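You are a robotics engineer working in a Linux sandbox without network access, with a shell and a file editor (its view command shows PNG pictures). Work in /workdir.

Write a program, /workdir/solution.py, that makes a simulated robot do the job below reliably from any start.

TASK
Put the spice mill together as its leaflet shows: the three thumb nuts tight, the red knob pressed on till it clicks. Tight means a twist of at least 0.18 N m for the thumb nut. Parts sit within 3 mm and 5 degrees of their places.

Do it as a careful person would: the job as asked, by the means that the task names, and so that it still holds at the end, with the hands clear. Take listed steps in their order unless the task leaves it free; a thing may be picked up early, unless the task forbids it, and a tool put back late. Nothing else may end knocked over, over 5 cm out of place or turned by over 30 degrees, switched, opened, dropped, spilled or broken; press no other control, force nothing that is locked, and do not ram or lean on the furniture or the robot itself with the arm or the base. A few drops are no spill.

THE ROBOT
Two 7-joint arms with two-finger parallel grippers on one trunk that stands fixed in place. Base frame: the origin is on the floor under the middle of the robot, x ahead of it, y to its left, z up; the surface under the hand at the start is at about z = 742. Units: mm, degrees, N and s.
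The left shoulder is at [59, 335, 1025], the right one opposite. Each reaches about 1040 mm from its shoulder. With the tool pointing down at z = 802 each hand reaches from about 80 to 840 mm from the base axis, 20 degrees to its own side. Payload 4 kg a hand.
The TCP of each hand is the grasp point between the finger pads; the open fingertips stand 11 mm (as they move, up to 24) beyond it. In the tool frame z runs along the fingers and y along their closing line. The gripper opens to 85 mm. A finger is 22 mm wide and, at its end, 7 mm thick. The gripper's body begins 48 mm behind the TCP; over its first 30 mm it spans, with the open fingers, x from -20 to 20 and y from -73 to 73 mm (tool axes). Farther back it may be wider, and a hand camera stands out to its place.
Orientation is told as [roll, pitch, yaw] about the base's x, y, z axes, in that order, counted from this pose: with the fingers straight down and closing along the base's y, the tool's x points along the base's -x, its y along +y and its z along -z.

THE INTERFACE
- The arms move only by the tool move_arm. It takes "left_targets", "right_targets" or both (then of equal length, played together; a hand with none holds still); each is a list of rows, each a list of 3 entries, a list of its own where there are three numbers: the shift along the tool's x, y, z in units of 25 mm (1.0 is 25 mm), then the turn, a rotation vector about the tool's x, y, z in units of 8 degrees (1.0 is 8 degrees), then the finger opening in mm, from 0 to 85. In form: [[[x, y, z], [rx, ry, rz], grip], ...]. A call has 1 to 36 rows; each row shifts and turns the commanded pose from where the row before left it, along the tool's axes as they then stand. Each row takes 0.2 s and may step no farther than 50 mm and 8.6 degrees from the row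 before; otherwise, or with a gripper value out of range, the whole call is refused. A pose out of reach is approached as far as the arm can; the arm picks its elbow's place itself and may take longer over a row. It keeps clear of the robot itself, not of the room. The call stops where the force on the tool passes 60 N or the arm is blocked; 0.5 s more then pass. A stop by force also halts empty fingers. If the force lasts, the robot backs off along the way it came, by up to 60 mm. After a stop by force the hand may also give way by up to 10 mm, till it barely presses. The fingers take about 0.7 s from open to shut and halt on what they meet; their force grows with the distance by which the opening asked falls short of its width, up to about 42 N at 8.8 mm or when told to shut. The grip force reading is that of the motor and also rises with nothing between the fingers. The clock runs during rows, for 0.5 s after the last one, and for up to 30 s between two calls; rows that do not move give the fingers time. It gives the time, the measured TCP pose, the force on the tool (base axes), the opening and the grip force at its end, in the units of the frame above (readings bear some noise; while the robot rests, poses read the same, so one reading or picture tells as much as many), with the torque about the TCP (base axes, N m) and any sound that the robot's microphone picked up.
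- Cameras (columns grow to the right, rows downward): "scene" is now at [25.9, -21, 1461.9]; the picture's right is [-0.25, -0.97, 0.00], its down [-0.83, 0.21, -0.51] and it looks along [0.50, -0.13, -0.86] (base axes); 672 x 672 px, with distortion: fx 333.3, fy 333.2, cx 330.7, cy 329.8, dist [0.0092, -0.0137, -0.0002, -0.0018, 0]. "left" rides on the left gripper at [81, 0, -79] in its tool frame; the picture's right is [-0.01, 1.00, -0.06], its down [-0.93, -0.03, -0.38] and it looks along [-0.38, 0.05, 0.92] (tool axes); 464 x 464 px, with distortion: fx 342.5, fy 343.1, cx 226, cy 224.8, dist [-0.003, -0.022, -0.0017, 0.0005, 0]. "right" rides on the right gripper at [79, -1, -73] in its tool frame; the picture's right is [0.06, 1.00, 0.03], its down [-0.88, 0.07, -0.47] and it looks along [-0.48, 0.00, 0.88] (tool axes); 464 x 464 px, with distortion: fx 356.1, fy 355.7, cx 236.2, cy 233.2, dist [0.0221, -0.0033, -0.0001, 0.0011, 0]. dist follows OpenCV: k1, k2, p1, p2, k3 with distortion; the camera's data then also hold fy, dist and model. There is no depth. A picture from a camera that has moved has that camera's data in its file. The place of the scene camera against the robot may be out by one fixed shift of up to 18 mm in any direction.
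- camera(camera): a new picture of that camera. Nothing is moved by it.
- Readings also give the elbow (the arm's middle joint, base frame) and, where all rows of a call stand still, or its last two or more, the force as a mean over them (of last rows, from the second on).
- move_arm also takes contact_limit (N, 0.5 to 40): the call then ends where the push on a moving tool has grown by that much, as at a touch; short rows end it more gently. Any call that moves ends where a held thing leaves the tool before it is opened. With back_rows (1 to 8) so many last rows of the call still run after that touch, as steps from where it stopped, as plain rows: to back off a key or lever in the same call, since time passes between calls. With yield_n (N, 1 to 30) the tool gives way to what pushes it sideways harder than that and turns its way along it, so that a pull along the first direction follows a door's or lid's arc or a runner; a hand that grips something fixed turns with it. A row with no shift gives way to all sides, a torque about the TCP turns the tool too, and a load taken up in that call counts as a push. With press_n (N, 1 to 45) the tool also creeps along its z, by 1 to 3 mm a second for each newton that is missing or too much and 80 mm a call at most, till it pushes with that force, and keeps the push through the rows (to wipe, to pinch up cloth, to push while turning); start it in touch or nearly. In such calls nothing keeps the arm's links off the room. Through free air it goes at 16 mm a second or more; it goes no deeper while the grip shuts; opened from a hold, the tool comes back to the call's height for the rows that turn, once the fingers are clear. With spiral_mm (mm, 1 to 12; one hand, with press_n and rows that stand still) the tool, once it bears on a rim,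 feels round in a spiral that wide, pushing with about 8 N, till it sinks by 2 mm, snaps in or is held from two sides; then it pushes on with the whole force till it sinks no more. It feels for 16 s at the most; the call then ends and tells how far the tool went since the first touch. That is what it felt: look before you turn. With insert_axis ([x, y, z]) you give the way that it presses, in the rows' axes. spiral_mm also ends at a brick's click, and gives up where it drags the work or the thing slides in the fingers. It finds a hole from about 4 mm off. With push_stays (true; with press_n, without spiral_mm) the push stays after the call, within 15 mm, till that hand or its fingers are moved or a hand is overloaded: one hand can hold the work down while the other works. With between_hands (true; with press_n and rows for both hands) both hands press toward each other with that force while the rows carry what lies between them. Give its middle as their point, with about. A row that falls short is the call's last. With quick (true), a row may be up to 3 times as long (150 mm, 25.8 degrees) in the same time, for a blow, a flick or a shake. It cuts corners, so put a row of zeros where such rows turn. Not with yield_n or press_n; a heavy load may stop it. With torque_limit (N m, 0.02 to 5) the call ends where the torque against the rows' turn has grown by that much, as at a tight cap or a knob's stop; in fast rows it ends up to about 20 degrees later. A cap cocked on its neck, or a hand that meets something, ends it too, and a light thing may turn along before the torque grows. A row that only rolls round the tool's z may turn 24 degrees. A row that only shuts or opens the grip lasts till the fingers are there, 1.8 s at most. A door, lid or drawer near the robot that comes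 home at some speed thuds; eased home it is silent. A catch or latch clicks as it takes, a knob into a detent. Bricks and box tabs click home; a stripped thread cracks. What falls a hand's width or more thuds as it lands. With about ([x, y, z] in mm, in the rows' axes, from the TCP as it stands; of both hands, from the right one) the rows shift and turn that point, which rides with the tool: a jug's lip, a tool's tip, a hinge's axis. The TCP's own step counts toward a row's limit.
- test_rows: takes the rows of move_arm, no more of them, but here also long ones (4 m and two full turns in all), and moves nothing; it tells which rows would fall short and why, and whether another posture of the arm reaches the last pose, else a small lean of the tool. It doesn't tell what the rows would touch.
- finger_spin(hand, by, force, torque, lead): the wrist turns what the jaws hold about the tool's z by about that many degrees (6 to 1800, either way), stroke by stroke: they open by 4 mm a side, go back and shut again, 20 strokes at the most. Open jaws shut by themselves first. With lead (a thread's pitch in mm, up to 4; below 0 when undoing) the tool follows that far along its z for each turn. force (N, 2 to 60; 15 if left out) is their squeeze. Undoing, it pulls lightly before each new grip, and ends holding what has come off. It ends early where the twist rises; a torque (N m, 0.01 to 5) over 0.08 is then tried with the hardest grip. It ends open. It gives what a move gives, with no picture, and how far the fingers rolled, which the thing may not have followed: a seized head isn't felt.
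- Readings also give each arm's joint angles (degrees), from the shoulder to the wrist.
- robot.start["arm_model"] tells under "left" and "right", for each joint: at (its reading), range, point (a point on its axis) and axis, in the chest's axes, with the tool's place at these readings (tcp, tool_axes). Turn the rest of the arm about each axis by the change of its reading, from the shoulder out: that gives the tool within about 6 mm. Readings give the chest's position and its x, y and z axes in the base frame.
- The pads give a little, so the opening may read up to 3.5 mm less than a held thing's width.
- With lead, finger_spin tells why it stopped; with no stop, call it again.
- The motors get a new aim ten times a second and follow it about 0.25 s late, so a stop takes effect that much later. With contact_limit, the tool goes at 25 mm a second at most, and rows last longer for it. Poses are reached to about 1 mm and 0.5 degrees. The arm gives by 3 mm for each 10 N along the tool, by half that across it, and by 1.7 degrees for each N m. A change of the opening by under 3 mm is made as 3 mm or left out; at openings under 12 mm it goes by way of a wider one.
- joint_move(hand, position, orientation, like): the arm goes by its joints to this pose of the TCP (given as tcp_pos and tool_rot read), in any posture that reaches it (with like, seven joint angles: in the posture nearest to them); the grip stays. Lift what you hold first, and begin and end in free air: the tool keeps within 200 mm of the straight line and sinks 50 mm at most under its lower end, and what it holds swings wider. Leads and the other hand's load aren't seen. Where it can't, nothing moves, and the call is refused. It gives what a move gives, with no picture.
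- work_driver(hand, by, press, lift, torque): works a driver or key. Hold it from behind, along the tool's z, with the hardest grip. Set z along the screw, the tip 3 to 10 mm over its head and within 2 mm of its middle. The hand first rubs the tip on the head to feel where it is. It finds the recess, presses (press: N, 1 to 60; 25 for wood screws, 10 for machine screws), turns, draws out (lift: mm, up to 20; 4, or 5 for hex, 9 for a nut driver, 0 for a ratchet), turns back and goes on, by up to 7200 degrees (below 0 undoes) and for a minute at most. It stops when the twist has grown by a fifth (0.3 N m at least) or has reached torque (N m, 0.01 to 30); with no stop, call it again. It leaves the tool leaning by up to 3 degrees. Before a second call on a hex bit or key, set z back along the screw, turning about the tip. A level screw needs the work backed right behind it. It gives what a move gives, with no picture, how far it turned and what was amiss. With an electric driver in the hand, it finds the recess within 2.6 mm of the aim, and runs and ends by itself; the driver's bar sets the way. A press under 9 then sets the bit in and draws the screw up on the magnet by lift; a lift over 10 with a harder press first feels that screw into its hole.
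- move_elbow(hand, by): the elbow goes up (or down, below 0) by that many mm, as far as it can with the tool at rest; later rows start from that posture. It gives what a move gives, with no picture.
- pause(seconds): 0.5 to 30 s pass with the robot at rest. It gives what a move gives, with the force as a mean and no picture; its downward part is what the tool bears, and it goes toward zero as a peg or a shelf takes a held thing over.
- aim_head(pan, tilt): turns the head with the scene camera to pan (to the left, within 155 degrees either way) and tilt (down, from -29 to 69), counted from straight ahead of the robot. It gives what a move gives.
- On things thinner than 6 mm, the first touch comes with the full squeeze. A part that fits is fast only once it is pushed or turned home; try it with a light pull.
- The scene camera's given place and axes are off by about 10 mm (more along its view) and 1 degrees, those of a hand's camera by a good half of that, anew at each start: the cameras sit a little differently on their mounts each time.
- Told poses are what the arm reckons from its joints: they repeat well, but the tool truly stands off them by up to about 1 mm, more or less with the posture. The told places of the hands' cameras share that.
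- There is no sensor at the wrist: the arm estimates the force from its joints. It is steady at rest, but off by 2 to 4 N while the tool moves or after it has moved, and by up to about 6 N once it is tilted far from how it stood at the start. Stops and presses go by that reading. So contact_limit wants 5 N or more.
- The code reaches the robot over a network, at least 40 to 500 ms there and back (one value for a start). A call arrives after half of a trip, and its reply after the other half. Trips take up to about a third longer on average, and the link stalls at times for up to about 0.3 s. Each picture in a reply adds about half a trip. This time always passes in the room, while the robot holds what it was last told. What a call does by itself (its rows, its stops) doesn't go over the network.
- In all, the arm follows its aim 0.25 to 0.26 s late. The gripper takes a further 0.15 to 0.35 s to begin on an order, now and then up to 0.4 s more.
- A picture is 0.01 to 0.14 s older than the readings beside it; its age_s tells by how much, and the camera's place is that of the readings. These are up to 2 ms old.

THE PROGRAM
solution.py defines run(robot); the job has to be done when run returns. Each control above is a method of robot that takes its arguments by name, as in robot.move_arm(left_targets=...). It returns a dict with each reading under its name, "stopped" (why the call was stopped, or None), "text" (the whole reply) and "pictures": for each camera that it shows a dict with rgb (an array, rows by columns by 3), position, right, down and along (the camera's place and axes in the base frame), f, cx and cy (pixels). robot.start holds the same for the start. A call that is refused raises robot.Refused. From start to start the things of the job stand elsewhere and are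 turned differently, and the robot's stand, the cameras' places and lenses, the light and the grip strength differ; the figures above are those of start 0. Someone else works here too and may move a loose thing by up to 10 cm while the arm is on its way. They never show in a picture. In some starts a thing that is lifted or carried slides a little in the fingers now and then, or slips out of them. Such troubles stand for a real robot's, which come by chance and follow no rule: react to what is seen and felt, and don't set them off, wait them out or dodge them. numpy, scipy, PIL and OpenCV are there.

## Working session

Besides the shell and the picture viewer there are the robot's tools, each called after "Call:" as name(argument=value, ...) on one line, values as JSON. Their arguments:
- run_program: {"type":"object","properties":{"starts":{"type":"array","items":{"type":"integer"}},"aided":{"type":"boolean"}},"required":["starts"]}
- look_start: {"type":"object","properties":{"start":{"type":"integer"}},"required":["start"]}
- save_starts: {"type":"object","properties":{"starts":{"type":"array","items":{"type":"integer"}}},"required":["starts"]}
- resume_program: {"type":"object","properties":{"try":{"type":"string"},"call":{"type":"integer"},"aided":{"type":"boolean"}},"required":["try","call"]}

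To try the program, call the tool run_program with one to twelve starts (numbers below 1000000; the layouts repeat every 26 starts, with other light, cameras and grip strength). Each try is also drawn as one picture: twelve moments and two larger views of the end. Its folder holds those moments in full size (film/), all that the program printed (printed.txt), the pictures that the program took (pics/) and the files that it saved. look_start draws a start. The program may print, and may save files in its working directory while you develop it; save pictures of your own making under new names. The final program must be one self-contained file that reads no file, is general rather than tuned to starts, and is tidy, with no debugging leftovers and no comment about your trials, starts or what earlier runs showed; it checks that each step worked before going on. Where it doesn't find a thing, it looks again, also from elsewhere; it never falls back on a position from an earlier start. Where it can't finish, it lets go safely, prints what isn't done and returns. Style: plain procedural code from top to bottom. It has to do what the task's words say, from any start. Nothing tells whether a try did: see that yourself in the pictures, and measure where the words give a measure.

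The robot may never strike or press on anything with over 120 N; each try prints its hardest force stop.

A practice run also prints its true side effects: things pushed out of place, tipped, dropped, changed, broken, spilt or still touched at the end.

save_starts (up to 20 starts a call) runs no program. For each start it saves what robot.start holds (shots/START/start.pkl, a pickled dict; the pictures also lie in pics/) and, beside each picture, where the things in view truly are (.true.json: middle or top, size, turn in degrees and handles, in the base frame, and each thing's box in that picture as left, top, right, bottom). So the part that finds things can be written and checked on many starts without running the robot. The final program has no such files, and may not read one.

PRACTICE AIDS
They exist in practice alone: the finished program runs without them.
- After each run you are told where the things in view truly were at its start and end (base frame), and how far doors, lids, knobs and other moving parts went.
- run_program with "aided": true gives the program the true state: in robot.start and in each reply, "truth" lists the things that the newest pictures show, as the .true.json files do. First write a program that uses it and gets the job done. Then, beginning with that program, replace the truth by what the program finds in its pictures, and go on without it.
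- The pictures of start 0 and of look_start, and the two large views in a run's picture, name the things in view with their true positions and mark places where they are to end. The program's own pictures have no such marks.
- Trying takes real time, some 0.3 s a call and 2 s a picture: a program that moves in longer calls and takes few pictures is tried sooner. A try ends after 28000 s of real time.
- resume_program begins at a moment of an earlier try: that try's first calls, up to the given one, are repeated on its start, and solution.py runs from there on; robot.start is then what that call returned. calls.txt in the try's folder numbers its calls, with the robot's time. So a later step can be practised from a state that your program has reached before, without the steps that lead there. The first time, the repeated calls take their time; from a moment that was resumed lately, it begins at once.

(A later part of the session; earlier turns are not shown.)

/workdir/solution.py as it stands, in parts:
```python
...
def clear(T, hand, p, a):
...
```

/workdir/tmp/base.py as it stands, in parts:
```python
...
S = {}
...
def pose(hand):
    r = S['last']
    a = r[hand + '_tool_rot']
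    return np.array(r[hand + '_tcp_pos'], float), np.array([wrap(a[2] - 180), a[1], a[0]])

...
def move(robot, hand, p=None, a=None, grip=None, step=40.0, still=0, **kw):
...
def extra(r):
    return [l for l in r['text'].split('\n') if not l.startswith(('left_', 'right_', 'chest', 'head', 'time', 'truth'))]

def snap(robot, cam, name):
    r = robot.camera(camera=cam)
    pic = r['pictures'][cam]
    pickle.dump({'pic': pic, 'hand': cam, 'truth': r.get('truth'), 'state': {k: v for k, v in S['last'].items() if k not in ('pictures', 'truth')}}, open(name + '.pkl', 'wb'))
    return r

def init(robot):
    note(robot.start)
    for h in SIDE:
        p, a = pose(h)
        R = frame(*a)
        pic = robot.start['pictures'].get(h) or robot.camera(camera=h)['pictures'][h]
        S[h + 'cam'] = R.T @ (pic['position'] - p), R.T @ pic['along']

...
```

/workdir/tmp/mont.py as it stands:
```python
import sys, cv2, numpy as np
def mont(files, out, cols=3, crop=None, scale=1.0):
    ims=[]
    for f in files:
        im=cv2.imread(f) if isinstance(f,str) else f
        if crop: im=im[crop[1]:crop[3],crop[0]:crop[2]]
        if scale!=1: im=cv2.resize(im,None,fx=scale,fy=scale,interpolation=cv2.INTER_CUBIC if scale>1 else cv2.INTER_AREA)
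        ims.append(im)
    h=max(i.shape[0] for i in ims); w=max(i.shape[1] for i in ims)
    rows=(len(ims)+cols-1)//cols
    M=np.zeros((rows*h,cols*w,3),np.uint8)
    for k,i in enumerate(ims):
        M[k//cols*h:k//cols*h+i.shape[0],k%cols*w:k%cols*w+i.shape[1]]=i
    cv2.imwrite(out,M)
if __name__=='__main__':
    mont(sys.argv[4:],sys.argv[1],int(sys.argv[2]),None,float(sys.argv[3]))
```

```bash
cd /workdir; grep -v skip runs/006_start2/printed.txt | cut -c1-330 | sed 's/hand out of reach, approached as far as the arm can//; s/(1 is at the shoulder)//' | head -14; ls runs/006_start2 runs/006_start11 | grep pkl | tr '\n' ' '; cat > tmp/showpk.py <<'E'
import sys,pickle,cv2; sys.path.insert(0,'/workdir/tmp')
from mont import mont
ims=[]
for f in sys.argv[3:]:
    d=pickle.load(open(f,'rb'))
    im=d['pic']['rgb'][:,:,::-1].copy()
    cv2.putText(im,f.split('/')[-1][:-4],(5,18),0,.6,(255,255,255),1)
    ims.append(im)
mont(ims,'/workdir/tmp/m1.png',int(sys.argv[1]),None,float(sys.argv[2]))
E
python3 tmp/showpk.py 4 .9 runs/006_start2/body*.pkl
```

```text
  off left [751.49 203.1  951.  ] [-131.51    0.      0.  ] [-104.39   92.6     0.9 ] [149.81 -21.7    0.3 ] ['left : row 12 (row 12: joint 6 at its end ; short by 5.0 mm and 4.0 degrees)', "left joints allow a turn about the tool's z of: [200.0, -160.0]"]
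  off left [751.49 203.1  951.  ] [-131.51    0.      0.  ] [ -1.19   0.5  -11.8 ] [ 0.11 -0.2  -0.3 ] ['left : row 4 (row 4: joint 4 at its end ; short by 11.0 mm and 0.0 degrees)', "left joints allow a turn about the tool's z of: [50.0, -290.0]"]
  off left [732.99 332.21 951.  ] [-121.14    0.      0.  ] [-17.39 -80.01   0.4 ] [-167.96  -30.5     0.3 ] ['left : row 4 (row 4: joint 4 at its end ; short by 2.0 mm and 4.0 degrees)', "left joints allow a turn about the tool's z of: [250.0, -100.0]"]
  off left [732.99 332.21 803.97] [-121.14    0.      0.  ] [-18.09 -80.21 146.73] [-168.36  -30.5     0.3 ] ['left : row 1 (row 1: joint 4 at its end ; short by 6.0 mm and 7.0 degrees)', "left joints allow a turn about the tool's z of: [250.0, -100.0]"]
  off left [732.99 332.21 951.  ] [-121.14    0.      0.  ] [-18.89 -80.31   0.  ] [-168.86  -30.5     0.4 ] ['left : row 1 (row 1: joint 4 at its end ; short by 3.0 mm and 7.0 degrees)', "left joints allow a turn about the tool's z of: [250.0, -100.0]"]
  off left [710.6  278.91 951.  ] [-111.14  -35.      0.  ] [-17.2   65.79  -0.2 ] [-176.26    0.4    -0.1 ] ['left : row 5 (row 5: joint 6 at its end ; short by 1.0 mm and 3.0 degrees)', "left joints allow a turn about the tool's z of: [240.0, -110.0]"]
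  off left [710.6  278.91 816.02] [-111.14  -35.      0.  ] [-17.4   65.49 134.28] [-177.16    0.3     0.  ] ['left : row 1 (row 1: joint 6 at its end ; short by 6.0 mm and 7.0 degrees)', "left joints allow a turn about the tool's z of: [240.0, -110.0]"]
  off left [710.6  278.91 951.  ] [-111.14  -35.      0.  ] [-18.2   64.89  -1.  ] [-177.76    0.4     0.2 ] ['left : row 1 (row 1: joint 6 at its end ; short by 3.0 mm and 8.0 degrees)', "left joints allow a turn about the tool's z of: [240.0, -110.0]"]
  off right [ 756.4  -235.55  951.  ] [-472.61    0.      0.  ] [-4.5  -2.45 -1.2 ] [ 0.71 -0.1  -0.2 ] ['right : row 15 (row 15: joint 4 at its end ; short by 5.0 mm and 1.0 degrees)', "right joints allow a turn about the tool's z of: [50.0, -290.0]"]
  off right [ 756.4  -235.55  951.  ] [-112.61    0.      0.  ] [ -1.    -0.95 -10.7 ] [ 0.11 -0.2  -0.3 ] ['right : row 5 (row 5: joint 4 at its end ; short by 11.0 mm and 0.0 degrees)', "right joints allow a turn about the tool's z of: [50.0, -290.0]"]
  off right [ 759.48 -252.67  951.  ] [127.39   0.     0.  ] [-4.78  0.57 -0.8 ] [-11.89  -0.4    0.3 ] ['right : row 9 (row 9: joint 4 at its end ; short by 3.0 mm and 4.0 degrees)', "right joints allow a turn about the tool's z of: [290.0, -60.0]"]
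  off right [ 759.48 -252.67  951.  ] [127.39   0.     0.  ] [ -1.98  -0.43 -11.3 ] [-0.09 -0.1   0.3 ] ['right : row 5 (row 5: joint 4 at its end ; short by 12.0 mm and 0.0 degrees)', "right joints allow a turn about the tool's z of: [300.0, -50.0]"]
  off right [ 743.61 -285.77  951.  ] [-102.61  -35.      0.  ] [-8.81 70.17 -0.2 ] [-159.79    0.1     0.  ] ['right : row 3 (row 3: joint 4 at its end ; short by 1.0 mm and 4.0 degrees)', "right joints allow a turn about the tool's z of: [260.0, -90.0]"]
  off right [ 743.61 -285.77  795.19] [-102.61  -35.      0.  ] [ -9.81  69.17 154.51] [-161.09    0.1     0.5 ] ['right : row 1 (row 1: joint 4 at its end ; short by 5.0 mm and 7.0 degrees)', "right joints allow a turn about the tool's z of: [260.0, -90.0]
body_7_00.pkl body_7_01.pkl body_7_02.pkl body_7_03.pkl body_7_10.pkl body_7_11.pkl cone_2_04.pkl crank_9_00.pkl crank_9_01.pkl crank_9_02.pkl crank_9_03.pkl crank_9_04.pkl crank_9_06.pkl drawer_0_01.pkl drawer_0_02.pkl drawer_0_04.pkl drawer_0_06.pkl hopper_8_00.pkl hopper_8_01.pkl hopper_8_02.pkl hopper_8_03.pkl hopper_8_04.pkl hopper_8_06.pkl knob_6_00.pkl knob_6_01.pkl knob_6_02.pkl knob_6_03.pkl knob_6_04.pkl nut_11_02.pkl ring_1_02.pkl ring_1_06.pkl sleeve_3_00.pkl sleeve_3_01.pkl sleeve_3_02.pkl sleeve_3_03.pkl sleeve_3_04.pkl body_0_00.pkl body_0_01.pkl body_0_02.pkl body_0_03.pkl body_0_11.pkl body_0_13.pkl body_0_14.pkl cover_8_01.pkl cover_8_02.pkl cover_8_06.pkl crank_4_00.pkl crank_4_01.pkl crank_4_02.pkl crank_4_03.pkl crank_4_04.pkl drawer_1_00.pkl drawer_1_01.pkl drawer_1_02.pkl drawer_1_03.pkl drawer_1_04.pkl hopper_7_00.pkl hopper_7_01.pkl hopper_7_02.pkl hopper_7_03.pkl hopper_7_04.pkl hopper_7_06.pkl knob_5_00.pkl knob_5_02.pkl knob_5_03.pkl knob_5_04.pkl knob_5_06.pkl nut_10_00.pkl nut_10_02.pkl nut_11_00.pkl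 ring_6_00.pkl ring_6_01.pkl ring_6_02.pkl ring_6_03.pkl ring_6_04.pkl ring_6_06.pkl 
```

View /workdir/tmp/m1.png

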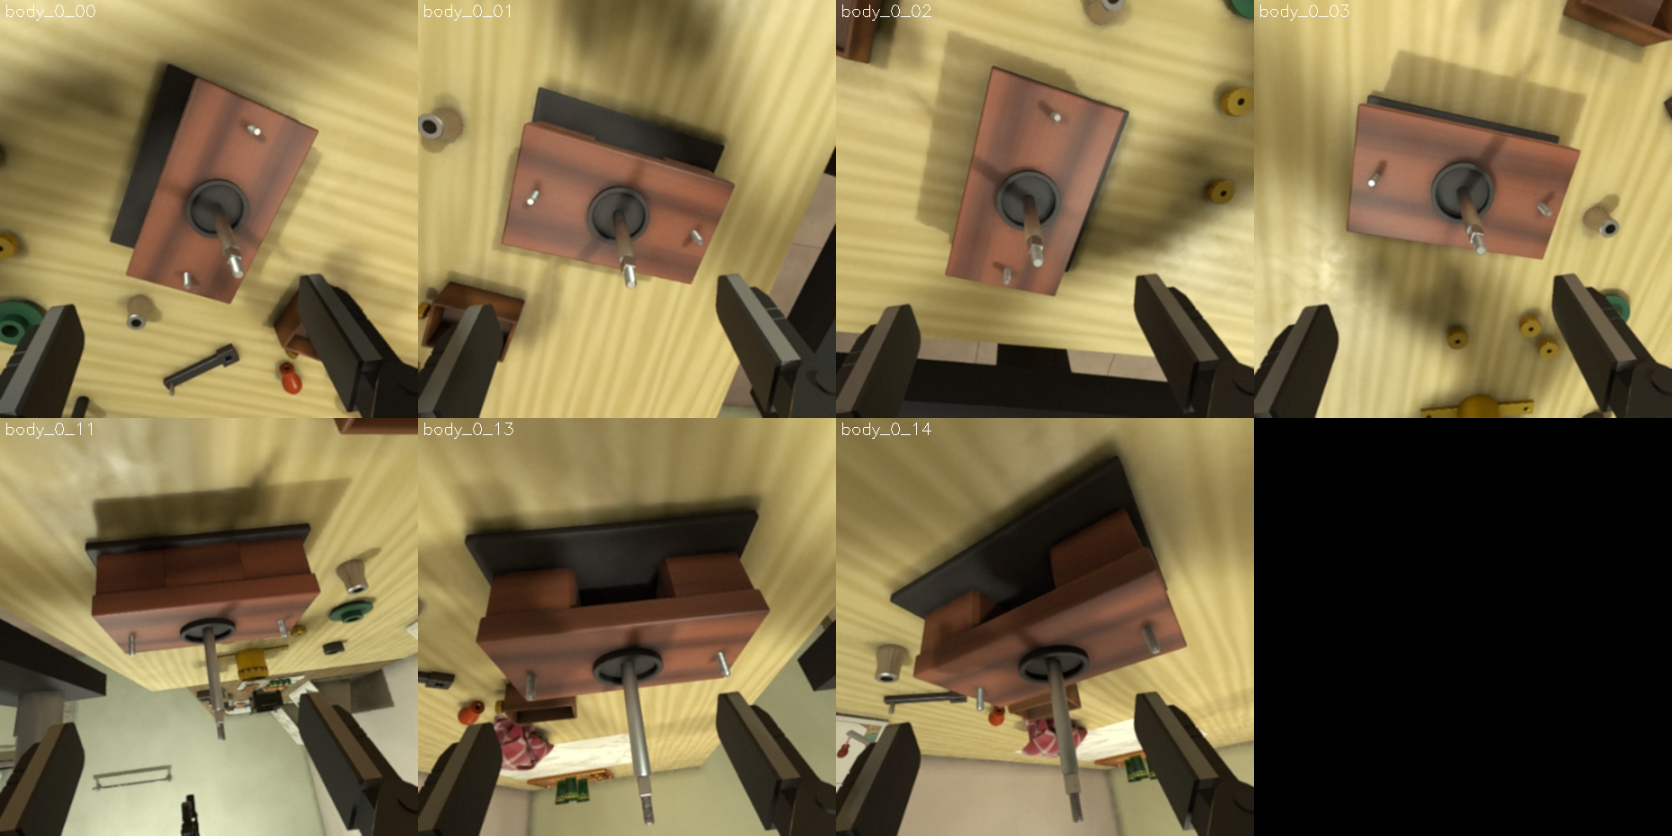

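```bash
cd /workdir; cat tmp/base.py > solution.py; cat >> solution.py <<'E'

def run(robot):
    init(robot)
    T = {t['name']: t for t in robot.start['truth']}
    b = T['spice mill body']
    z0 = b['foot_top_z'][0]
    h = 'right'
    move(robot, 'left', [380, 450, 1030], [0])
    y = np.radians(b['yaw'])
    c = np.array(b['centre']) + 12 * np.array([-np.sin(y), np.cos(y), 0])
    a = [b['yaw'] + 180]
    move(robot, h, [c[0], c[1], z0 + 190], a, 40)
    snap(robot, h, 'a')
    move(robot, h, [c[0], c[1], z0 + 112], a, 40)
    snap(robot, h, 'b')
    def rep(w):
        r = S['last']
        print(w, *pose(h), r[h + '_force'], r[h + '_torque'], r[h + '_opening'], r[h + '_grip_force'], extra(r))
    rep('before')
    move(robot, h, grip=0); rep('shut')
    snap(robot, h, 'c')
    move(robot, h, [c[0], c[1], z0 + 135], step=4, still=3); rep('lift')
    r = snap(robot, h, 'd'); print(r['truth'][0])
    move(robot, h, [c[0] - 90, c[1], z0 + 135], [a[0] - 35], step=8, still=3); rep('moved')
    move(robot, h, [c[0] - 90, c[1], z0 + 112], step=4, still=3); rep('down')
    move(robot, h, grip=40); rep('open')
    move(robot, h, [c[0] - 90, c[1], z0 + 230])
    r = snap(robot, h, 'e'); print(r['truth'][0])
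E
```

```text
(no output)
```

Call:
run_program(starts=[0], aided=true)

```text
start 0: the program ran to its end; ended at 26 s after 14 calls; force stops 0; side effects: none; picture: runs/007_start0/film.png
truly, at the start (base frame, mm): spice mill body middle [662.0, -45.0, 816.0], turned -82.0 degrees; mill drawer middle [559.0, 178.0, 758.0], turned -6.0 degrees; grinding ring middle [470.0, -278.0, 751.0], turned -78.0 degrees; grinding cone middle [726.0, 165.0, 756.0], turned 158.0 degrees; brass hopper middle [776.0, 0.0, 768.0], turned 109.0 degrees; spindle sleeve middle [636.0, 95.0, 761.0], turned 107.0 degrees; hopper cover middle [461.0, -14.0, 751.0], turned -44.0 degrees; crank middle [586.0, -216.0, 753.0], turned -121.0 degrees; thumb nut middle [604.0, -301.0, 749.0], turned 150.0 degrees; thumb nut middle [500.0, -156.0, 749.0], turned -10.0 degrees; thumb nut middle [573.0, -377.0, 749.0], turned -157.0 degrees; crank knob middle [720.0, 119.0, 754.0], turned -111.0 degrees; red napkin middle [702.0, 405.0, 767.0], its own corners [[750.0, 496.0, 743.0], [680.0, 435.0, 742.0], [686.0, 292.0, 742.0], [756.0, 444.0, 742.0]], 17% lying open
truly, at the end (base frame, mm): spice mill body middle [576.0, -41.0, 816.0], turned -109.0 degrees; mill drawer middle [559.0, 178.0, 758.0], turned -6.0 degrees; grinding ring middle [470.0, -278.0, 751.0], turned -78.0 degrees; grinding cone middle [726.0, 165.0, 756.0], turned 158.0 degrees; brass hopper middle [776.0, 0.0, 768.0], turned 109.0 degrees; spindle sleeve middle [636.0, 95.0, 761.0], turned 107.0 degrees; hopper cover middle [461.0, -14.0, 751.0], turned -44.0 degrees; crank middle [586.0, -216.0, 753.0], turned -121.0 degrees; thumb nut middle [604.0, -301.0, 749.0], turned 150.0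 degrees; thumb nut middle [500.0, -156.0, 749.0], turned -10.0 degrees; thumb nut middle [573.0, -377.0, 749.0], turned -157.0 degrees; crank knob middle [720.0, 119.0, 754.0], turned -111.0 degrees; spice mill leaflet middle [926.0, -34.0, 879.0], turned -91.0 degrees; red napkin middle [702.0, 405.0, 767.0], its own corners [[750.0, 496.0, 743.0], [680.0, 435.0, 742.0], [686.0, 292.0, 742.0], [756.0, 444.0, 742.0]], 17% lying open
before [673.6 -43.8 853.2] [98.  -0.1 -0.1] [0.2, -0.9, -0.9] [0.07, 0.12, 0.1] 40.3 0.0 ["right joints allow a turn about the tool's z of: [260.0, -120.0]"]
shut [672.5 -44.1 853.3] [98.1 -0.1 -0.3] [-2.1, -1.4, -0.7] [0.11, 0.15, 0.03] 9.5 41.7 ["right joints allow a turn about the tool's z of: [260.0, -120.0]"]
  off right [673.88 -43.33 877.  ] [-262.    0.    0.] [ -2.98  -1.47 -23.1 ] [ 0.  -0.4 -1.1] ["right joints allow a turn about the tool's z of: [260.0, -110.0]"]
lift [670.9 -44.8 853.9] [98.  -0.4 -1.1] [0.2, 0.1, -13.0] [0.03, -0.38, -0.05] 9.5 42.0 ["right joints allow a turn about the tool's z of: [260.0, -110.0]"]
{'name': 'spice mill body', 'centre': [660.0, -46.0, 817.0], 'size': [174.0, 126.0, 149.0], 'yaw': -83.0, 'tilt': 1, 'foot_top_z': [742.0, 892.0]}
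  off right [583.88 -43.33 877.  ] [63.  0.  0.] [ 2.02  1.53 20.6 ] [0.1 0.7 0.5] ["right joints allow a turn about the tool's z of: [240.0, -170.0]"]
moved [585.9 -41.8 897.6] [63.1  0.7  0.5] [-0.8, 0.4, -18.2] [-0.14, -0.11, 0.08] 9.5 41.8 ["right joints allow a turn about the tool's z of: [240.0, -170.0]"]
down [585.1 -44.2 854.3] [63.1  0.7  0.4] [-0.3, -0.1, -15.6] [0.09, 0.14, 0.06] 9.5 42.0 ["right joints allow a turn about the tool's z of: [240.0, -170.0]"]
open [584.6 -44.6 853.2] [63.1  0.7  0.8] [-1.4, -0.4, -0.6] [0.0, -0.09, 0.09] 40.0 0.1 ["right joints allow a turn about the tool's z of: [240.0, -170.0]"]
{'name': 'spice mill body', 'centre': [576.0, -41.0, 816.0], 'size': [174.0, 126.0, 149.0], 'yaw': -109.0, 'tilt': 0, 'foot_top_z': [742.0, 891.0]}
```

```bash
cd /workdir; python3 tmp/showpk.py 3 1 runs/007_start0/*.pkl
```

```text
(no output)
```

View /workdir/tmp/m1.png

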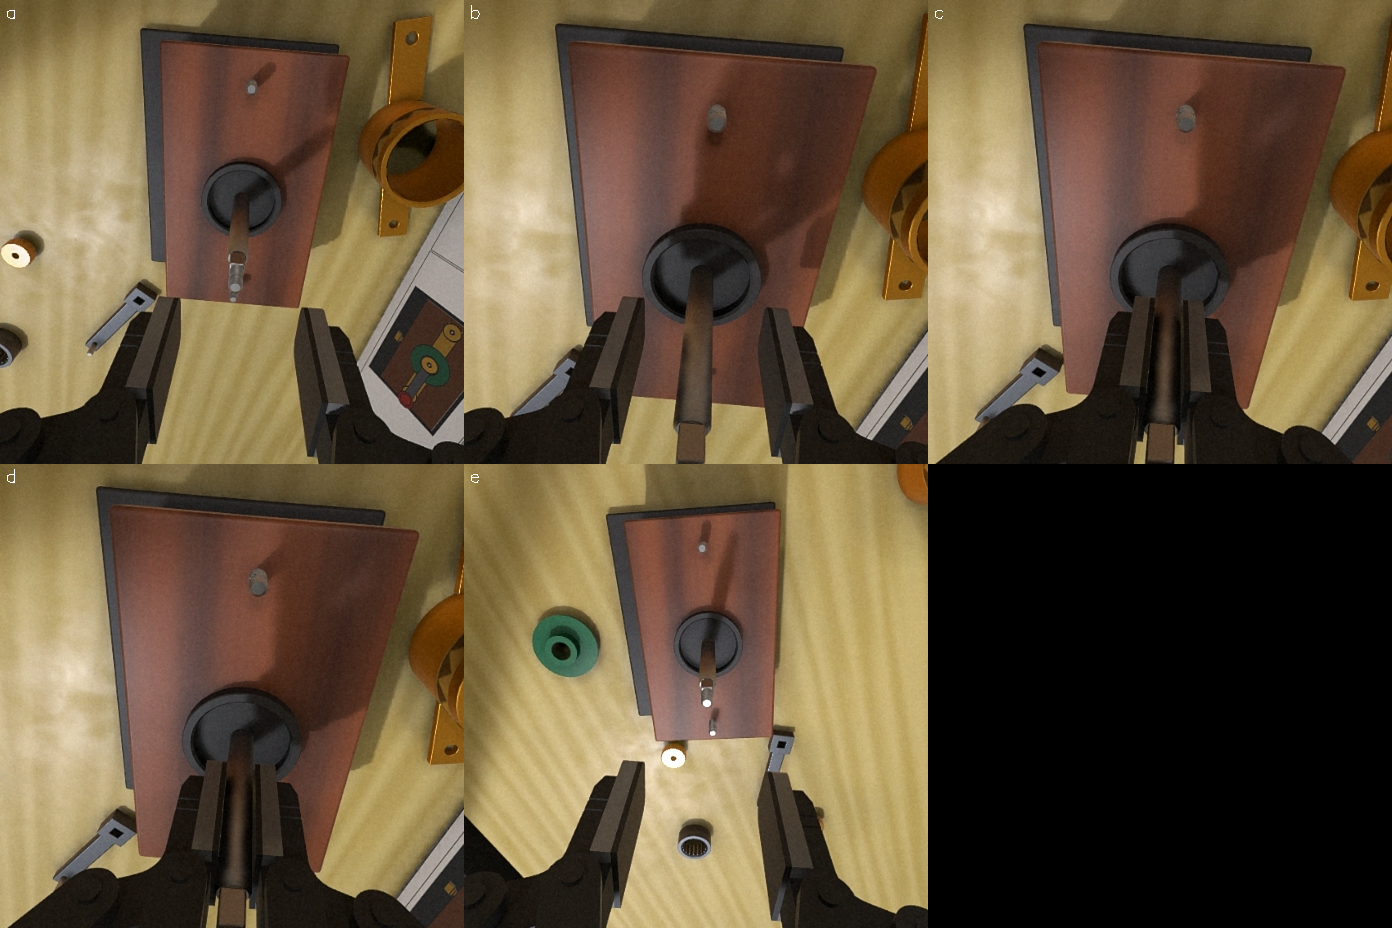

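```bash
cd /workdir; cat > tmp/crops.py <<'E'
import sys,pickle,cv2,glob,numpy as np; sys.path.insert(0,'/workdir/tmp')
from mont import mont
out=[]
for name in ['crank knob','grinding cone','hopper cover','thumb nut','brass hopper','mill drawer','crank']:
    L=[]
    for f in glob.glob('/workdir/runs/006_*/*.pkl'):
        d=pickle.load(open(f,'rb')); p=d['pic']
        for t in d['truth']:
            if t['name']!=name: continue
            v=np.array(t['centre'])-p['position']; z=v@p['along']
            u=p['cx']+p['f']*(v@p['right'])/z; w=p['cy']+p['f']*(v@p['down'])/z
            r=max(t['size'])*.7*p['f']/z
            if min(u,w)<r*.7 or u>464-r*.7 or w>330: continue
            el=np.degrees(np.arccos(-v[2]/np.linalg.norm(v)))
            M=np.array([[110/r,0,110-u*110/r],[0,110/r,110-w*110/r]])
            L.append(((el+15)/z,cv2.warpAffine(p['rgb'][:,:,::-1],M,(220,220),flags=cv2.INTER_CUBIC)[::-1,::-1]))
    L.sort(key=lambda a:-a[0])
    L=[l[1] for l in L[:7]]
    out+=L+[np.zeros((220,220,3),np.uint8)]*(7-len(L))
mont(out,'/workdir/tmp/m1.png',7)
E
python3 tmp/crops.py
```

```text
(no output)
```

View /workdir/tmp/m1.png

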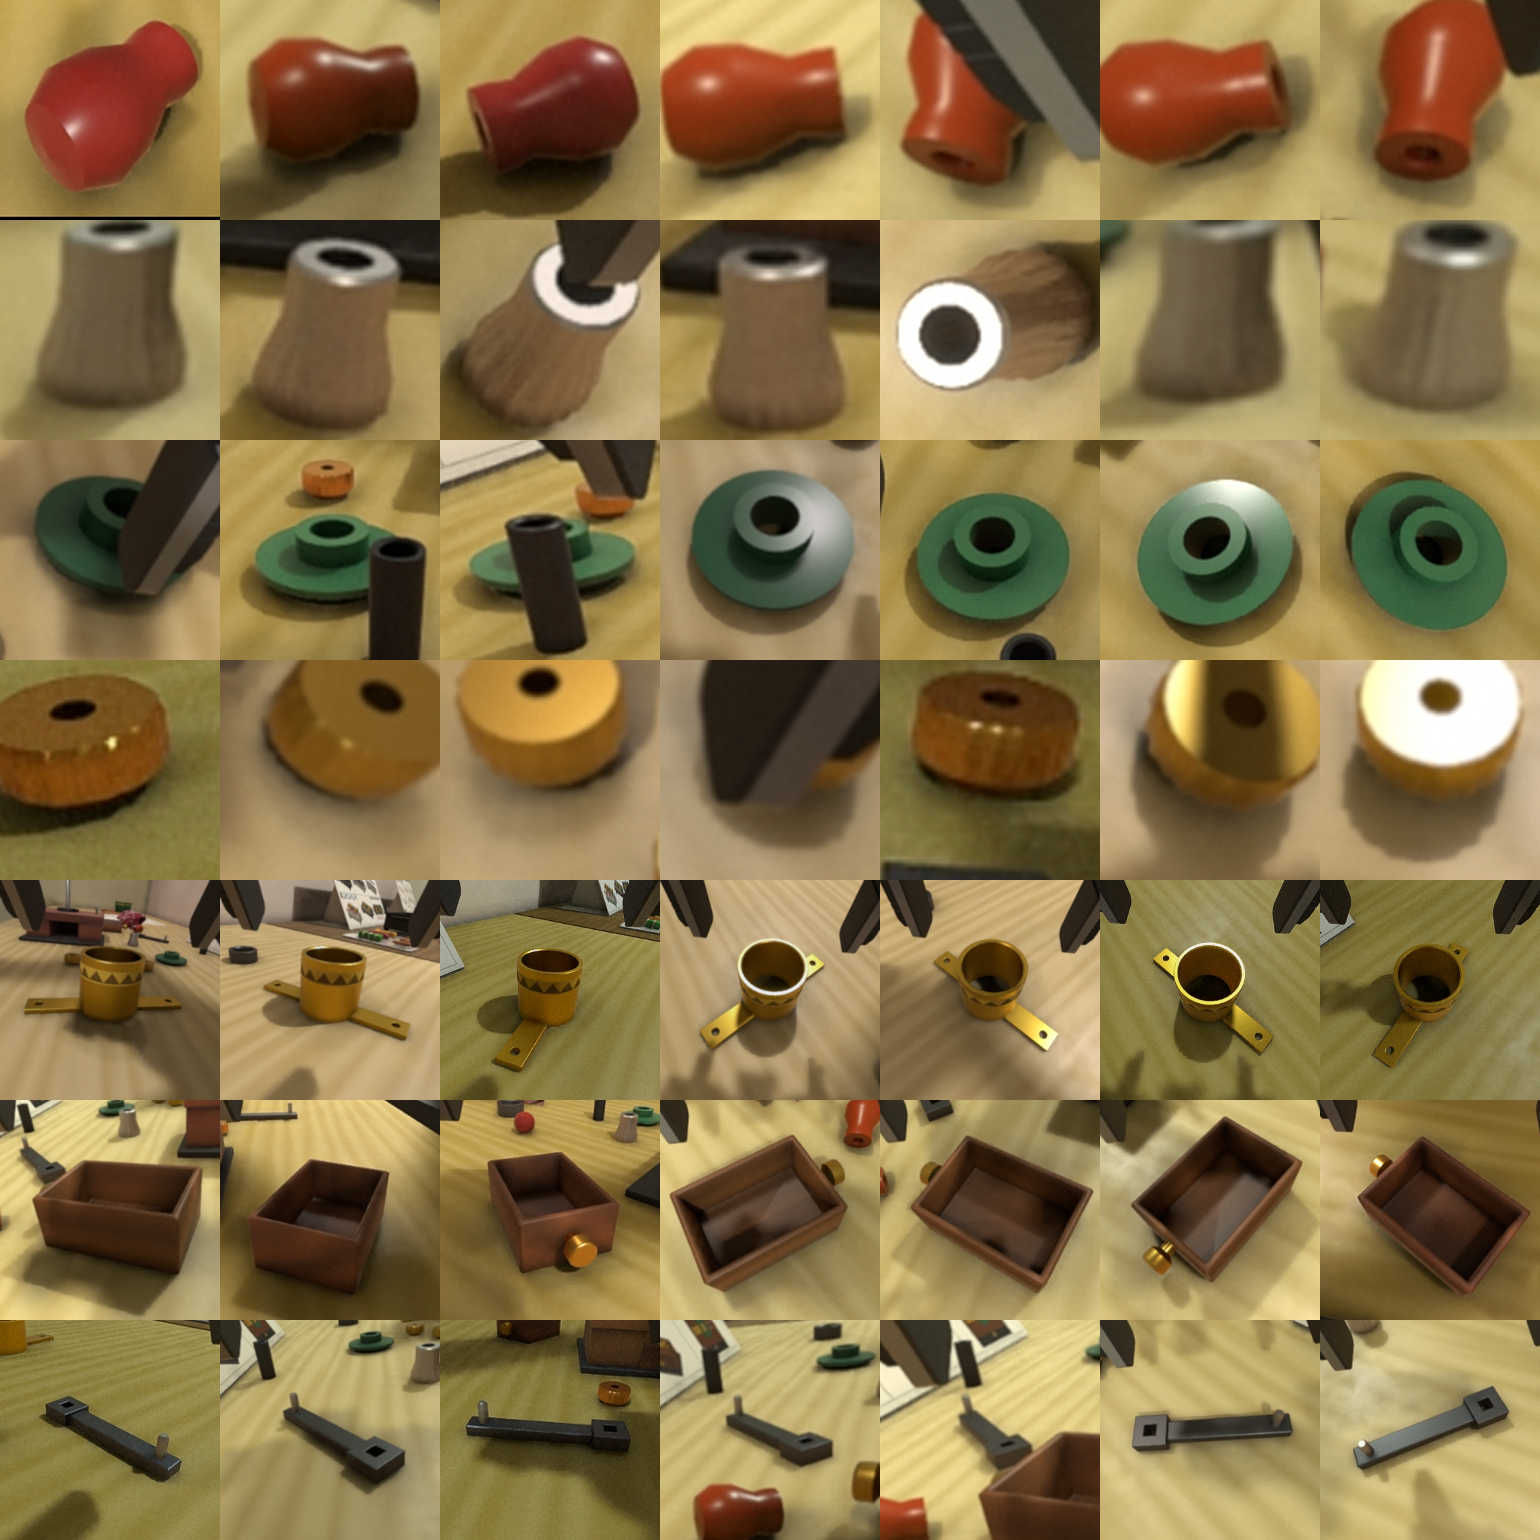

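```bash
cd /workdir; mkdir -p src; cat > tmp/vis0.py <<'E'
import numpy as np, cv2, pickle
from scipy.spatial.transform import Rotation as Rot
np.set_printoptions(precision=2, suppress=True, linewidth=200)

def box(x0, x1, y0, y1, z0, z1):
    return {'lo': np.array([x0, y0, z0], float), 'hi': np.array([x1, y1, z1], float)}

def turned(profile, rims, bore=0.0, at=(0, 0, 0), axes=np.eye(3)):
    return {'profile': np.array(profile, float), 'rims': rims, 'bore': bore, 'at': np.array(at, float), 'axes': np.array(axes, float)}

COUNT = []
FIXED = [None]
def cnt(n):
    if FIXED[0] is not None:
        return next(FIXED[0])
    COUNT.append(int(n))
    return int(n)

def line(a, b, gap):
    a, b = np.array(a, float), np.array(b, float)
    n = cnt(max(2, np.linalg.norm(b - a) / gap))
    return np.hstack([a + np.outer((np.arange(n) + 1) / (n + 1), b - a), np.tile((b - a) / np.linalg.norm(b - a), (n, 1))])

def circle(r, z, gap, at=(0, 0, 0), axes=np.eye(3)):
    n = cnt(max(14, 2 * np.pi * r / gap))
    t = np.arange(n) * 2 * np.pi / n
    return np.hstack([np.c_[r * np.cos(t), r * np.sin(t), np.full(n, z)] @ axes.T + at, np.c_[-np.sin(t), np.cos(t), np.zeros(n)] @ axes.T])

def rectangle(x0, x1, y0, y1, z, gap):
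    c = [(x0, y0, z), (x1, y0, z), (x1, y1, z), (x0, y1, z)]
    return np.vstack([line(c[i - 1], c[i], gap) for i in range(4)])

def model(solids, marks=(), gap=2.0):
    edges, flanks = list(marks), []
    for s in solids:
        if 'lo' in s:
            (x0, y0, z0), (x1, y1, z1) = s['lo'], s['hi']
            edges += [rectangle(x0, x1, y0, y1, z, gap) for z in (z0, z1)]
            edges += [line((x, y, z0), (x, y, z1), gap) for x in (x0, x1) for y in (y0, y1)]
        else:
            pr = s['profile']
            edges += [circle(*pr[i], 2.0, s['at'], s['axes']) for i in s['rims']]
            if s['bore']:
                edges += [circle(s['bore'], z, 2.0, s['at'], s['axes']) for z in (pr[0, 1], pr[-1, 1])]
            for a, b in zip(pr, pr[1:]):
                if b[1] - a[1] < .01: continue
                for r, z, _, dr, dz, _ in line([*a, 0], [*b, 0], 2.0):
                    flanks.append([*(s['at'] + z * s['axes'][:, 2]), *s['axes'][:, 2], r, dr / dz])
    return {'solids': solids, 'edges': np.vstack(edges), 'flanks': np.array(flanks).reshape(-1, 8)}

def outline(m, eye):
    c, ax, r, k = m['flanks'][:, :3], m['flanks'][:, 3:6], m['flanks'][:, 6:7], m['flanks'][:, 7:8]
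    h = ((eye - c) * ax).sum(1, keepdims=True)
    u = eye - c - h * ax
    d = np.linalg.norm(u, axis=1, keepdims=True) + 1e-9
    u /= d
    cos = (r + k * h) / d
    ok = np.abs(cos[:, 0]) < .9
    cos = np.clip(cos, -.9, .9)
    out = [m['edges']]
    for sg in (1, -1):
        n = cos * u + sg * np.sqrt(1 - cos ** 2) * np.cross(ax, u)
        out.append(np.hstack([c + r * n, ax + k * n]))
    return np.vstack(out), np.r_[np.ones(len(m['edges']), bool), ok, ok]

def hidden(P, eye, solids, skin=.25):
    out = np.zeros(len(P), bool)
    for s in solids:
        if 'lo' in s:
            D = eye - P + 1e-9
            a, b = (s['lo'] + skin - P) / D, (s['hi'] - skin - P) / D
            out |= np.maximum(np.minimum(a, b).max(1), 0) < np.minimum(np.maximum(a, b).min(1), 1)
            continue
        Q, D, pr = (P - s['at']) @ s['axes'], (eye - P) @ s['axes'] + 1e-9, s['profile']
        a, b = (pr[0, 1] + skin - Q[:, 2]) / D[:, 2], (pr[-1, 1] - skin - Q[:, 2]) / D[:, 2]
        dd = (D[:, :2] ** 2).sum(1)
        mid = -(Q[:, :2] * D[:, :2]).sum(1) / dd
        half = np.sqrt(np.maximum(0, mid ** 2 - ((Q[:, :2] ** 2).sum(1) - (pr[:, 0].max() - skin) ** 2) / dd))
        t0, t1 = np.maximum(np.maximum(np.minimum(a, b), mid - half), 0), np.minimum(np.minimum(np.maximum(a, b), mid + half), 1)
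        i = np.nonzero(t0 < t1)[0]
        X = Q[i, None] + D[i, None] * (t0[i, None] + (t1 - t0)[i, None] * np.linspace(.01, .99, 9))[..., None]
        r = np.hypot(X[..., 0], X[..., 1])
        out[i] |= ((r < np.interp(X[..., 2], pr[:, 1], pr[:, 0]) - skin) & (r > (s['bore'] + skin if s['bore'] else -1))).any(1)
    return out

def make_view(pic, hand):
    rgb = cv2.GaussianBlur(pic['rgb'].astype(np.float32), (0, 0), .7)
    mix = np.array([[1/3, 1/3, 1/3], [.9, -.9, 0], [.45, .45, -.9]], np.float32)
    return {'hand': hand, 'rgb': pic['rgb'], 'img': rgb @ mix.T, 'p': np.array(pic['position'], float),
            'R': Rot.from_matrix(np.c_[pic['right'], pic['down'], pic['along']]).as_matrix(),
            'f': np.array([pic['f'], pic.get('fy', pic['f'])]), 'c': np.array([pic['cx'], pic['cy']]), 'dist': np.array(pic.get('dist', np.zeros(5)))}

def camera(v, mount):
    return v['p'] + v['R'] @ mount[:3], v['R'] @ Rot.from_rotvec(np.radians(mount[3:])).as_matrix()

def project(v, X):
    x, y = np.clip(X[:, :2] / np.maximum(X[:, 2:], 1), -1.3, 1.3).T
    k1, k2, p1, p2, k3 = v['dist']
    r2 = x * x + y * y
    g = 1 + r2 * (k1 + r2 * (k2 + r2 * k3))
    return np.c_[x * g + 2 * p1 * x * y + p2 * (r2 + 2 * x * x), y * g + p1 * (r2 + 2 * y * y) + 2 * p2 * x * y] * v['f'] + v['c']

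def find_edges(v, uv, n, reach):
    k = np.arange(-reach - 1, reach + 1.01, .5)
    t = np.c_[-n[:, 1], n[:, 0]]
    prof = 0
    for o in (-1.5, 0, 1.5):
        g = ((uv + o * t)[:, None] + k[:, None] * n[:, None]).astype(np.float32)
        prof = prof + cv2.remap(v['img'], g[..., 0], g[..., 1], cv2.INTER_CUBIC, borderMode=cv2.BORDER_REPLICATE) / 3
    g = np.linalg.norm(prof[:, 2:] - prof[:, :-2], axis=2)
    k = k[2:-2]
    peak = (g[:, 1:-1] >= g[:, :-2]) & (g[:, 1:-1] > g[:, 2:])
    sc = peak * g[:, 1:-1] * np.exp(-(k / reach) ** 2)
    j = sc.argmax(1)
    i = np.arange(len(j))
    a, b, c = g[i, j], g[i, j + 1], g[i, j + 2]
    return k[j] + .25 * (a - c) / np.minimum(a - 2 * b + c, -1e-6) * peak[i, j], b * peak[i, j]
E
cat > tmp/measure.py <<'E'
import sys,glob; sys.path.insert(0,'/workdir/tmp')
from vis0 import *
import vis0
from mont import mont
FRONT=np.array([[1,0,0],[0,0,-1],[0,1,0.]])
def body(bx=90,by0=-78,by1=52,bz=8,sx=82,sy0=-43,sy1=45,slot=30.5,sz=44,tx=84,ty0=-47,ty1=47,tz=60,ro=25,ri=21,rz=65,r=5,z1=130,q=3.5,z2=140,r3=3,z3=154,px=65,pr=3,pz=76):
    return model([box(-bx,bx,by0,by1,0,bz),box(-sx,-slot,sy0,sy1,bz,sz),box(slot,sx,sy0,sy1,bz,sz),box(-tx,tx,ty0,ty1,sz,tz),
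      turned([(ro,tz),(ro,rz)],[0,1],ri),turned([(r,tz),(r,z1)],[1]),box(-q,q,-q,q,z1,z2),turned([(r3,z2),(r3,z3)],[1]),
      turned([(pr,tz),(pr,pz)],[1],at=(px,0,0)),turned([(pr,tz),(pr,pz)],[1],at=(-px,0,0))],gap=4)
def drawer(x=29,y=41,z=34,ix=26,iy=38,kr=8,k0=7,k1=16,kz=17):
    return model([box(-x,x,-y,y,0,z),turned([(kr,k0),(kr,k1)],[1],at=(0,-y,kz),axes=FRONT)],[rectangle(-ix,ix,-iy,iy,z,3)],gap=3)
def ring(r=20,b=15.5,z=18): return model([turned([(r,0),(r,z)],[0,1],b)])
def cone(r=13,z0=4,r1=9.5,z1=18,z=30,b=5.5): return model([turned([(r,0),(r,z0),(r1,z1),(r1,z)],[0,3],b)])
def sleeve(r=8,b=5.6,z=39.7): return model([turned([(r,0),(r,z)],[0,1],b)])
def hopper(r=29.5,b=26,z=55,x=78,y=10,t=4,px=65,hr=3.6):
    return model([turned([(r,0),(r,z)],[0,1],b),box(28,x,-y,y,0,t),box(-x,-28,-y,y,0,t)],[circle(hr,t,2,(px,0,0)),circle(hr,t,2,(-px,0,0))],gap=3)
def cover(r=29.5,z0=4,z1=7,r1=14,z2=9,z=19,b=8.7): return model([turned([(25,0),(25,z0),(r,z0),(r,z1),(r1,z2),(r1,z)],[2,3,4,5],b)])
def crank(h=11,z=10,y=7,t=7,x=90,px=82,pr=3,pz=22,q=4): return model([box(-h,h,-h,h,0,z),box(h,x,-y,y,0,t),turned([(pr,t),(pr,pz)],[1],at=(px,0,0))],[rectangle(-q,q,-q,q,z,2)])
def nut(r=13,z0=3,z1=13,r1=12.3,z=14,b=3): return model([turned([(8,0),(8,z0),(r,z0),(r,z1),(r1,z)],[2,4],b)])
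def knob(r0=9,r1=8,z1=8,r2=12,z2=17,r3=13,z3=24,r4=11,z4=30,r5=7,z=33.5,b=3): return model([turned([(r0,0),(r1,z1),(r2,z2),(r3,z3),(r4,z4),(r5,z)],[0,5])],[circle(b,0,2)])
B={'body':body,'drawer':drawer,'ring':ring,'cone':cone,'sleeve':sleeve,'hopper':hopper,'cover':cover,'crank':crank,'nut':nut,'knob':knob}
CEN={'body':(0,-13,77),'drawer':(0,-8,17),'ring':(0,0,9),'cone':(0,0,15),'sleeve':(0,0,20),'hopper':(0,0,27.5),'cover':(0,0,9.5),'crank':(39.5,0,11),'nut':(0,0,7),'knob':(0,0,16.7)}
import inspect
DIM={k:{n:float(p.default) for n,p in inspect.signature(f).parameters.items()} for k,f in B.items()}
CN={}
for k in B:
    vis0.COUNT.clear(); B[k](); CN[k]=list(vis0.COUNT)
cache={}
def build(k,x):
    key=(k,)+tuple(x[('dim',k,n)] for n in DIM[k])
    if key not in cache:
        vis0.FIXED[0]=iter(CN[k]); cache[key]=B[k](*key[1:])
    return cache[key]
x={};prior={}
for k in B:
    for n,v in DIM[k].items(): x['dim',k,n]=v; prior['dim',k,n]=(v,3)
obs=[]
for run in sys.argv[1:]:
    things={}
    D=[(f,pickle.load(open(f,'rb'))) for f in sorted(glob.glob(run+'/*.pkl'))]
    for f,d in D:
        for t in d['truth']:
            k=t['name'].split()[-1]
            if k in B: things[k,tuple(t['centre'])]=t
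    bt=[t for (k,_),t in things.items() if k=='body'][0]
    s=sum(bt['size'])/(180+130+154)
    x[run,'s']=s*100; prior[run,'s']=(s*100,.02); x[run,'z']=bt['foot_top_z'][0]; prior[run,'z']=(x[run,'z'],.3)
    for h in('left','right'):
        for i in range(6): x[run,h,i]=0.; prior[run,h,i]=(0,5 if i<3 else .6)
    for key,t in things.items():
        k=key[0]
        R=Rot.from_euler('z',t['yaw'],degrees=True).as_matrix()
        if k=='knob':
            best=None
            ya={'2':-20,'1':-60}
            t['yaw']=KY[run] if 'KY' in globals() else 0
        c=np.array(t['centre'])
        for i,v in enumerate((c[0],c[1],t['yaw'])): x[run,key,i]=v; prior[run,key,i]=(v,3 if i<2 else 30)
        if k=='knob':
            x[run,key,3]=81.;prior[run,key,3]=(81,1); x[run,key,4]=11.7;prior[run,key,4]=(11.7,1)
    for f,d in D:
        v=make_view(d['pic'],d['hand']); v['name']=f
        for i in range(3): x[f,i]=0.; prior[f,i]=(0,.03)
        for key,t in things.items():
            X=(np.array(t['centre'])-v['p'])@v['R']; uv=project(v,X[None])[0]
            if X[2]<(400 if key[0]=='body' else 290) and 30<uv[0]<434 and 30<uv[1]<310: obs.append((run,v,key))
def pose_of(o,x):
    run,v,key=o; s=x[run,'s']/100; k=key[0]
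    R=Rot.from_euler('z',x[run,key,2],degrees=True).as_matrix()
    c=np.array([x[run,key,0],x[run,key,1],x[run,'z']+s*CEN[k][2]])
    if k=='knob':
        R=R@Rot.from_euler('y',x[run,key,3],degrees=True).as_matrix(); c[2]=x[run,'z']+s*x[run,key,4]
    return c-R@CEN[k]*s,R,s
def proj(o,x,vis=False):
    run,v,key=o
    p,R,s=pose_of(o,x); m=build(key[0],x)
    cp,cR=camera(v,np.array([x[run,v['hand'],i] for i in range(6)])); cp=cp+[x[v['name'],i] for i in range(3)]
    eye=(cp-p)@R/s
    E,ok=outline(m,eye)
    X=(E[:,:3]@R.T*s+p-cp)@cR
    uv=project(v,X)
    if not vis: return uv
    t=project(v,X+E[:,3:]@R.T@cR*.5)-uv; t/=np.linalg.norm(t,axis=1,keepdims=True)+1e-9
    ok&=~hidden(E[:,:3],eye,m['solids'])&(uv.min(1)>6)&(uv.max(1)<457)&((uv[:,1]<295)|((uv[:,0]>120)&(uv[:,0]<320)))
    return uv,np.c_[-t[:,1],t[:,0]],ok
# knob yaw by search
for run in sys.argv[1:]:
    O=[o for o in obs if o[0]==run and o[2][0]=='knob']
    if not O: continue
names=list(x); idx={n:i for i,n in enumerate(names)}
def step(reach,kinds,dims):
    H=np.zeros((len(x),len(x))); g=np.zeros(len(x)); tot=[]
    for o in obs:
        run,v,key=o
        if key[0] not in kinds: continue
        uv,n,ok=proj(o,x,True)
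        if ok.sum()<8: continue
        d,st=find_edges(v,uv[ok],n[ok],reach)
        w=st**2/(st**2+9)/(1+(d/(reach*.3))**2)**2
        ps=[(run,'s'),(run,'z')]+[(run,v['hand'],i) for i in range(6)]+[(run,key,i) for i in range(5 if key[0]=='knob' else 3)]+[(v['name'],i) for i in range(3)]
        if dims: ps+=[('dim',key[0],q) for q in DIM[key[0]]]
        J=[]
        for q in ps:
            x[q]+=.01; J.append(((proj(o,x)-uv)*n).sum(1)[ok]/.01); x[q]-=.01
        J=np.array(J).T; I=[idx[q] for q in ps]
        H[np.ix_(I,I)]+=J.T@(J*w[:,None]); g[I]+=J.T@(w*d); tot.append(np.abs(d)[st>3])
    for q,(m,sg) in prior.items(): H[idx[q],idx[q]]+=1/sg**2; g[idx[q]]+=(m-x[q])/sg**2
    dx=np.linalg.solve(H,g)
    for q in names: x[q]+=dx[idx[q]]
    cache.clear()
    print(reach,np.median(np.concatenate(tot)),flush=True)
K=[k for k in B if k!='knob']
for r in (20,16,12,10,8): step(r,K,False)
for run in sys.argv[1:]:
    O=[o for o in obs if o[0]==run and o[2][0]=='knob']
    if not O: continue
    q=(run,O[0][2],2); sc=[]
    for y in range(0,360,10):
        x[q]=y; t=0
        for o in O:
            uv,n,ok=proj(o,x,True)
            if ok.sum()>3: t+=np.minimum(find_edges(o[1],uv[ok],n[ok],4)[1],10).mean()
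        sc.append(t)
    x[q]=10.*np.argmax(sc); prior[q]=(x[q],30)
for r in (8,8,6,6,5,5,4,4,3,3,3,2,2): step(r,list(B),True)
for k in B: print(k,', '.join('%s=%.2f'%(n,x['dim',k,n]) for n in DIM[k]))
for run in sys.argv[1:]:
    print(run,x[run,'s'],x[run,'z'],[np.array([x[run,h,i] for i in range(6)]) for h in('left','right')])
    for key in {o[2] for o in obs if o[0]==run}: print('  ',key,np.array([x[run,key,i]-prior[run,key,i][0] for i in range(5 if key[0]=='knob' else 3)]))
for k in B:
    out=[]
    for o in obs:
        if o[2][0]!=k: continue
        uv,n,ok=proj(o,x,True)
        if ok.sum()<20: continue
        lo,hi=uv[ok].min(0),uv[ok].max(0); c=(lo+hi)/2; r=(hi-lo).max()*.55; N=380 if k=='body' else 150
        M=np.array([[N/r,0,N-c[0]*N/r],[0,N/r,N-c[1]*N/r]])
        im=cv2.warpAffine(o[1]['rgb'][:,:,::-1],M,(2*N,2*N),flags=cv2.INTER_CUBIC)
        for q in uv[ok]@M[:,:2].T+M[:,2]: cv2.circle(im,(int(round(q[0])),int(round(q[1]))),1,(255,255,0),-1)
        out.append((r,im))
    out.sort(key=lambda a:-a[0])
    if out: mont([a[1] for a in out[:6 if k=='body' else 5]],f'/workdir/tmp/fit_{k}.png',2 if k=='body' else 5)
mont([f'/workdir/tmp/fit_{k}.png' for k in list(B)[1:6]],'/workdir/tmp/m1.png',1)
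mont([f'/workdir/tmp/fit_{k}.png' for k in list(B)[6:]],'/workdir/tmp/m2.png',1)
E
time python3 tmp/measure.py runs/006_start2 runs/006_start11
```

```text
20 4.325683027505875
16 2.8528298884630203
12 1.9557752143591642
10 1.5850840657949448
8 1.3677883446216583
8 1.3150395303964615
8 0.8947422578930855
6 0.6592294275760651
6 0.6003479957580566
5 0.5441440306603909Traceback (most recent call last):
  File "/workdir/tmp/measure.py", line 125, in <module>
    for r in (8,8,6,6,5,5,4,4,3,3,3,2,2): step(r,list(B),True)
                                          ~~~~^^^^^^^^^^^^^^^^
  File "/workdir/tmp/measure.py", line 104, in step
    x[q]+=.01; J.append(((proj(o,x)-uv)*n).sum(1)[ok]/.01); x[q]-=.01
                          ~~~~~~~~~^~~
ValueError: operands could not be broadcast together with shapes (356,2) (346,2) 

real	0m7.202s
user	0m9.554s
sys	0m0.293s
```

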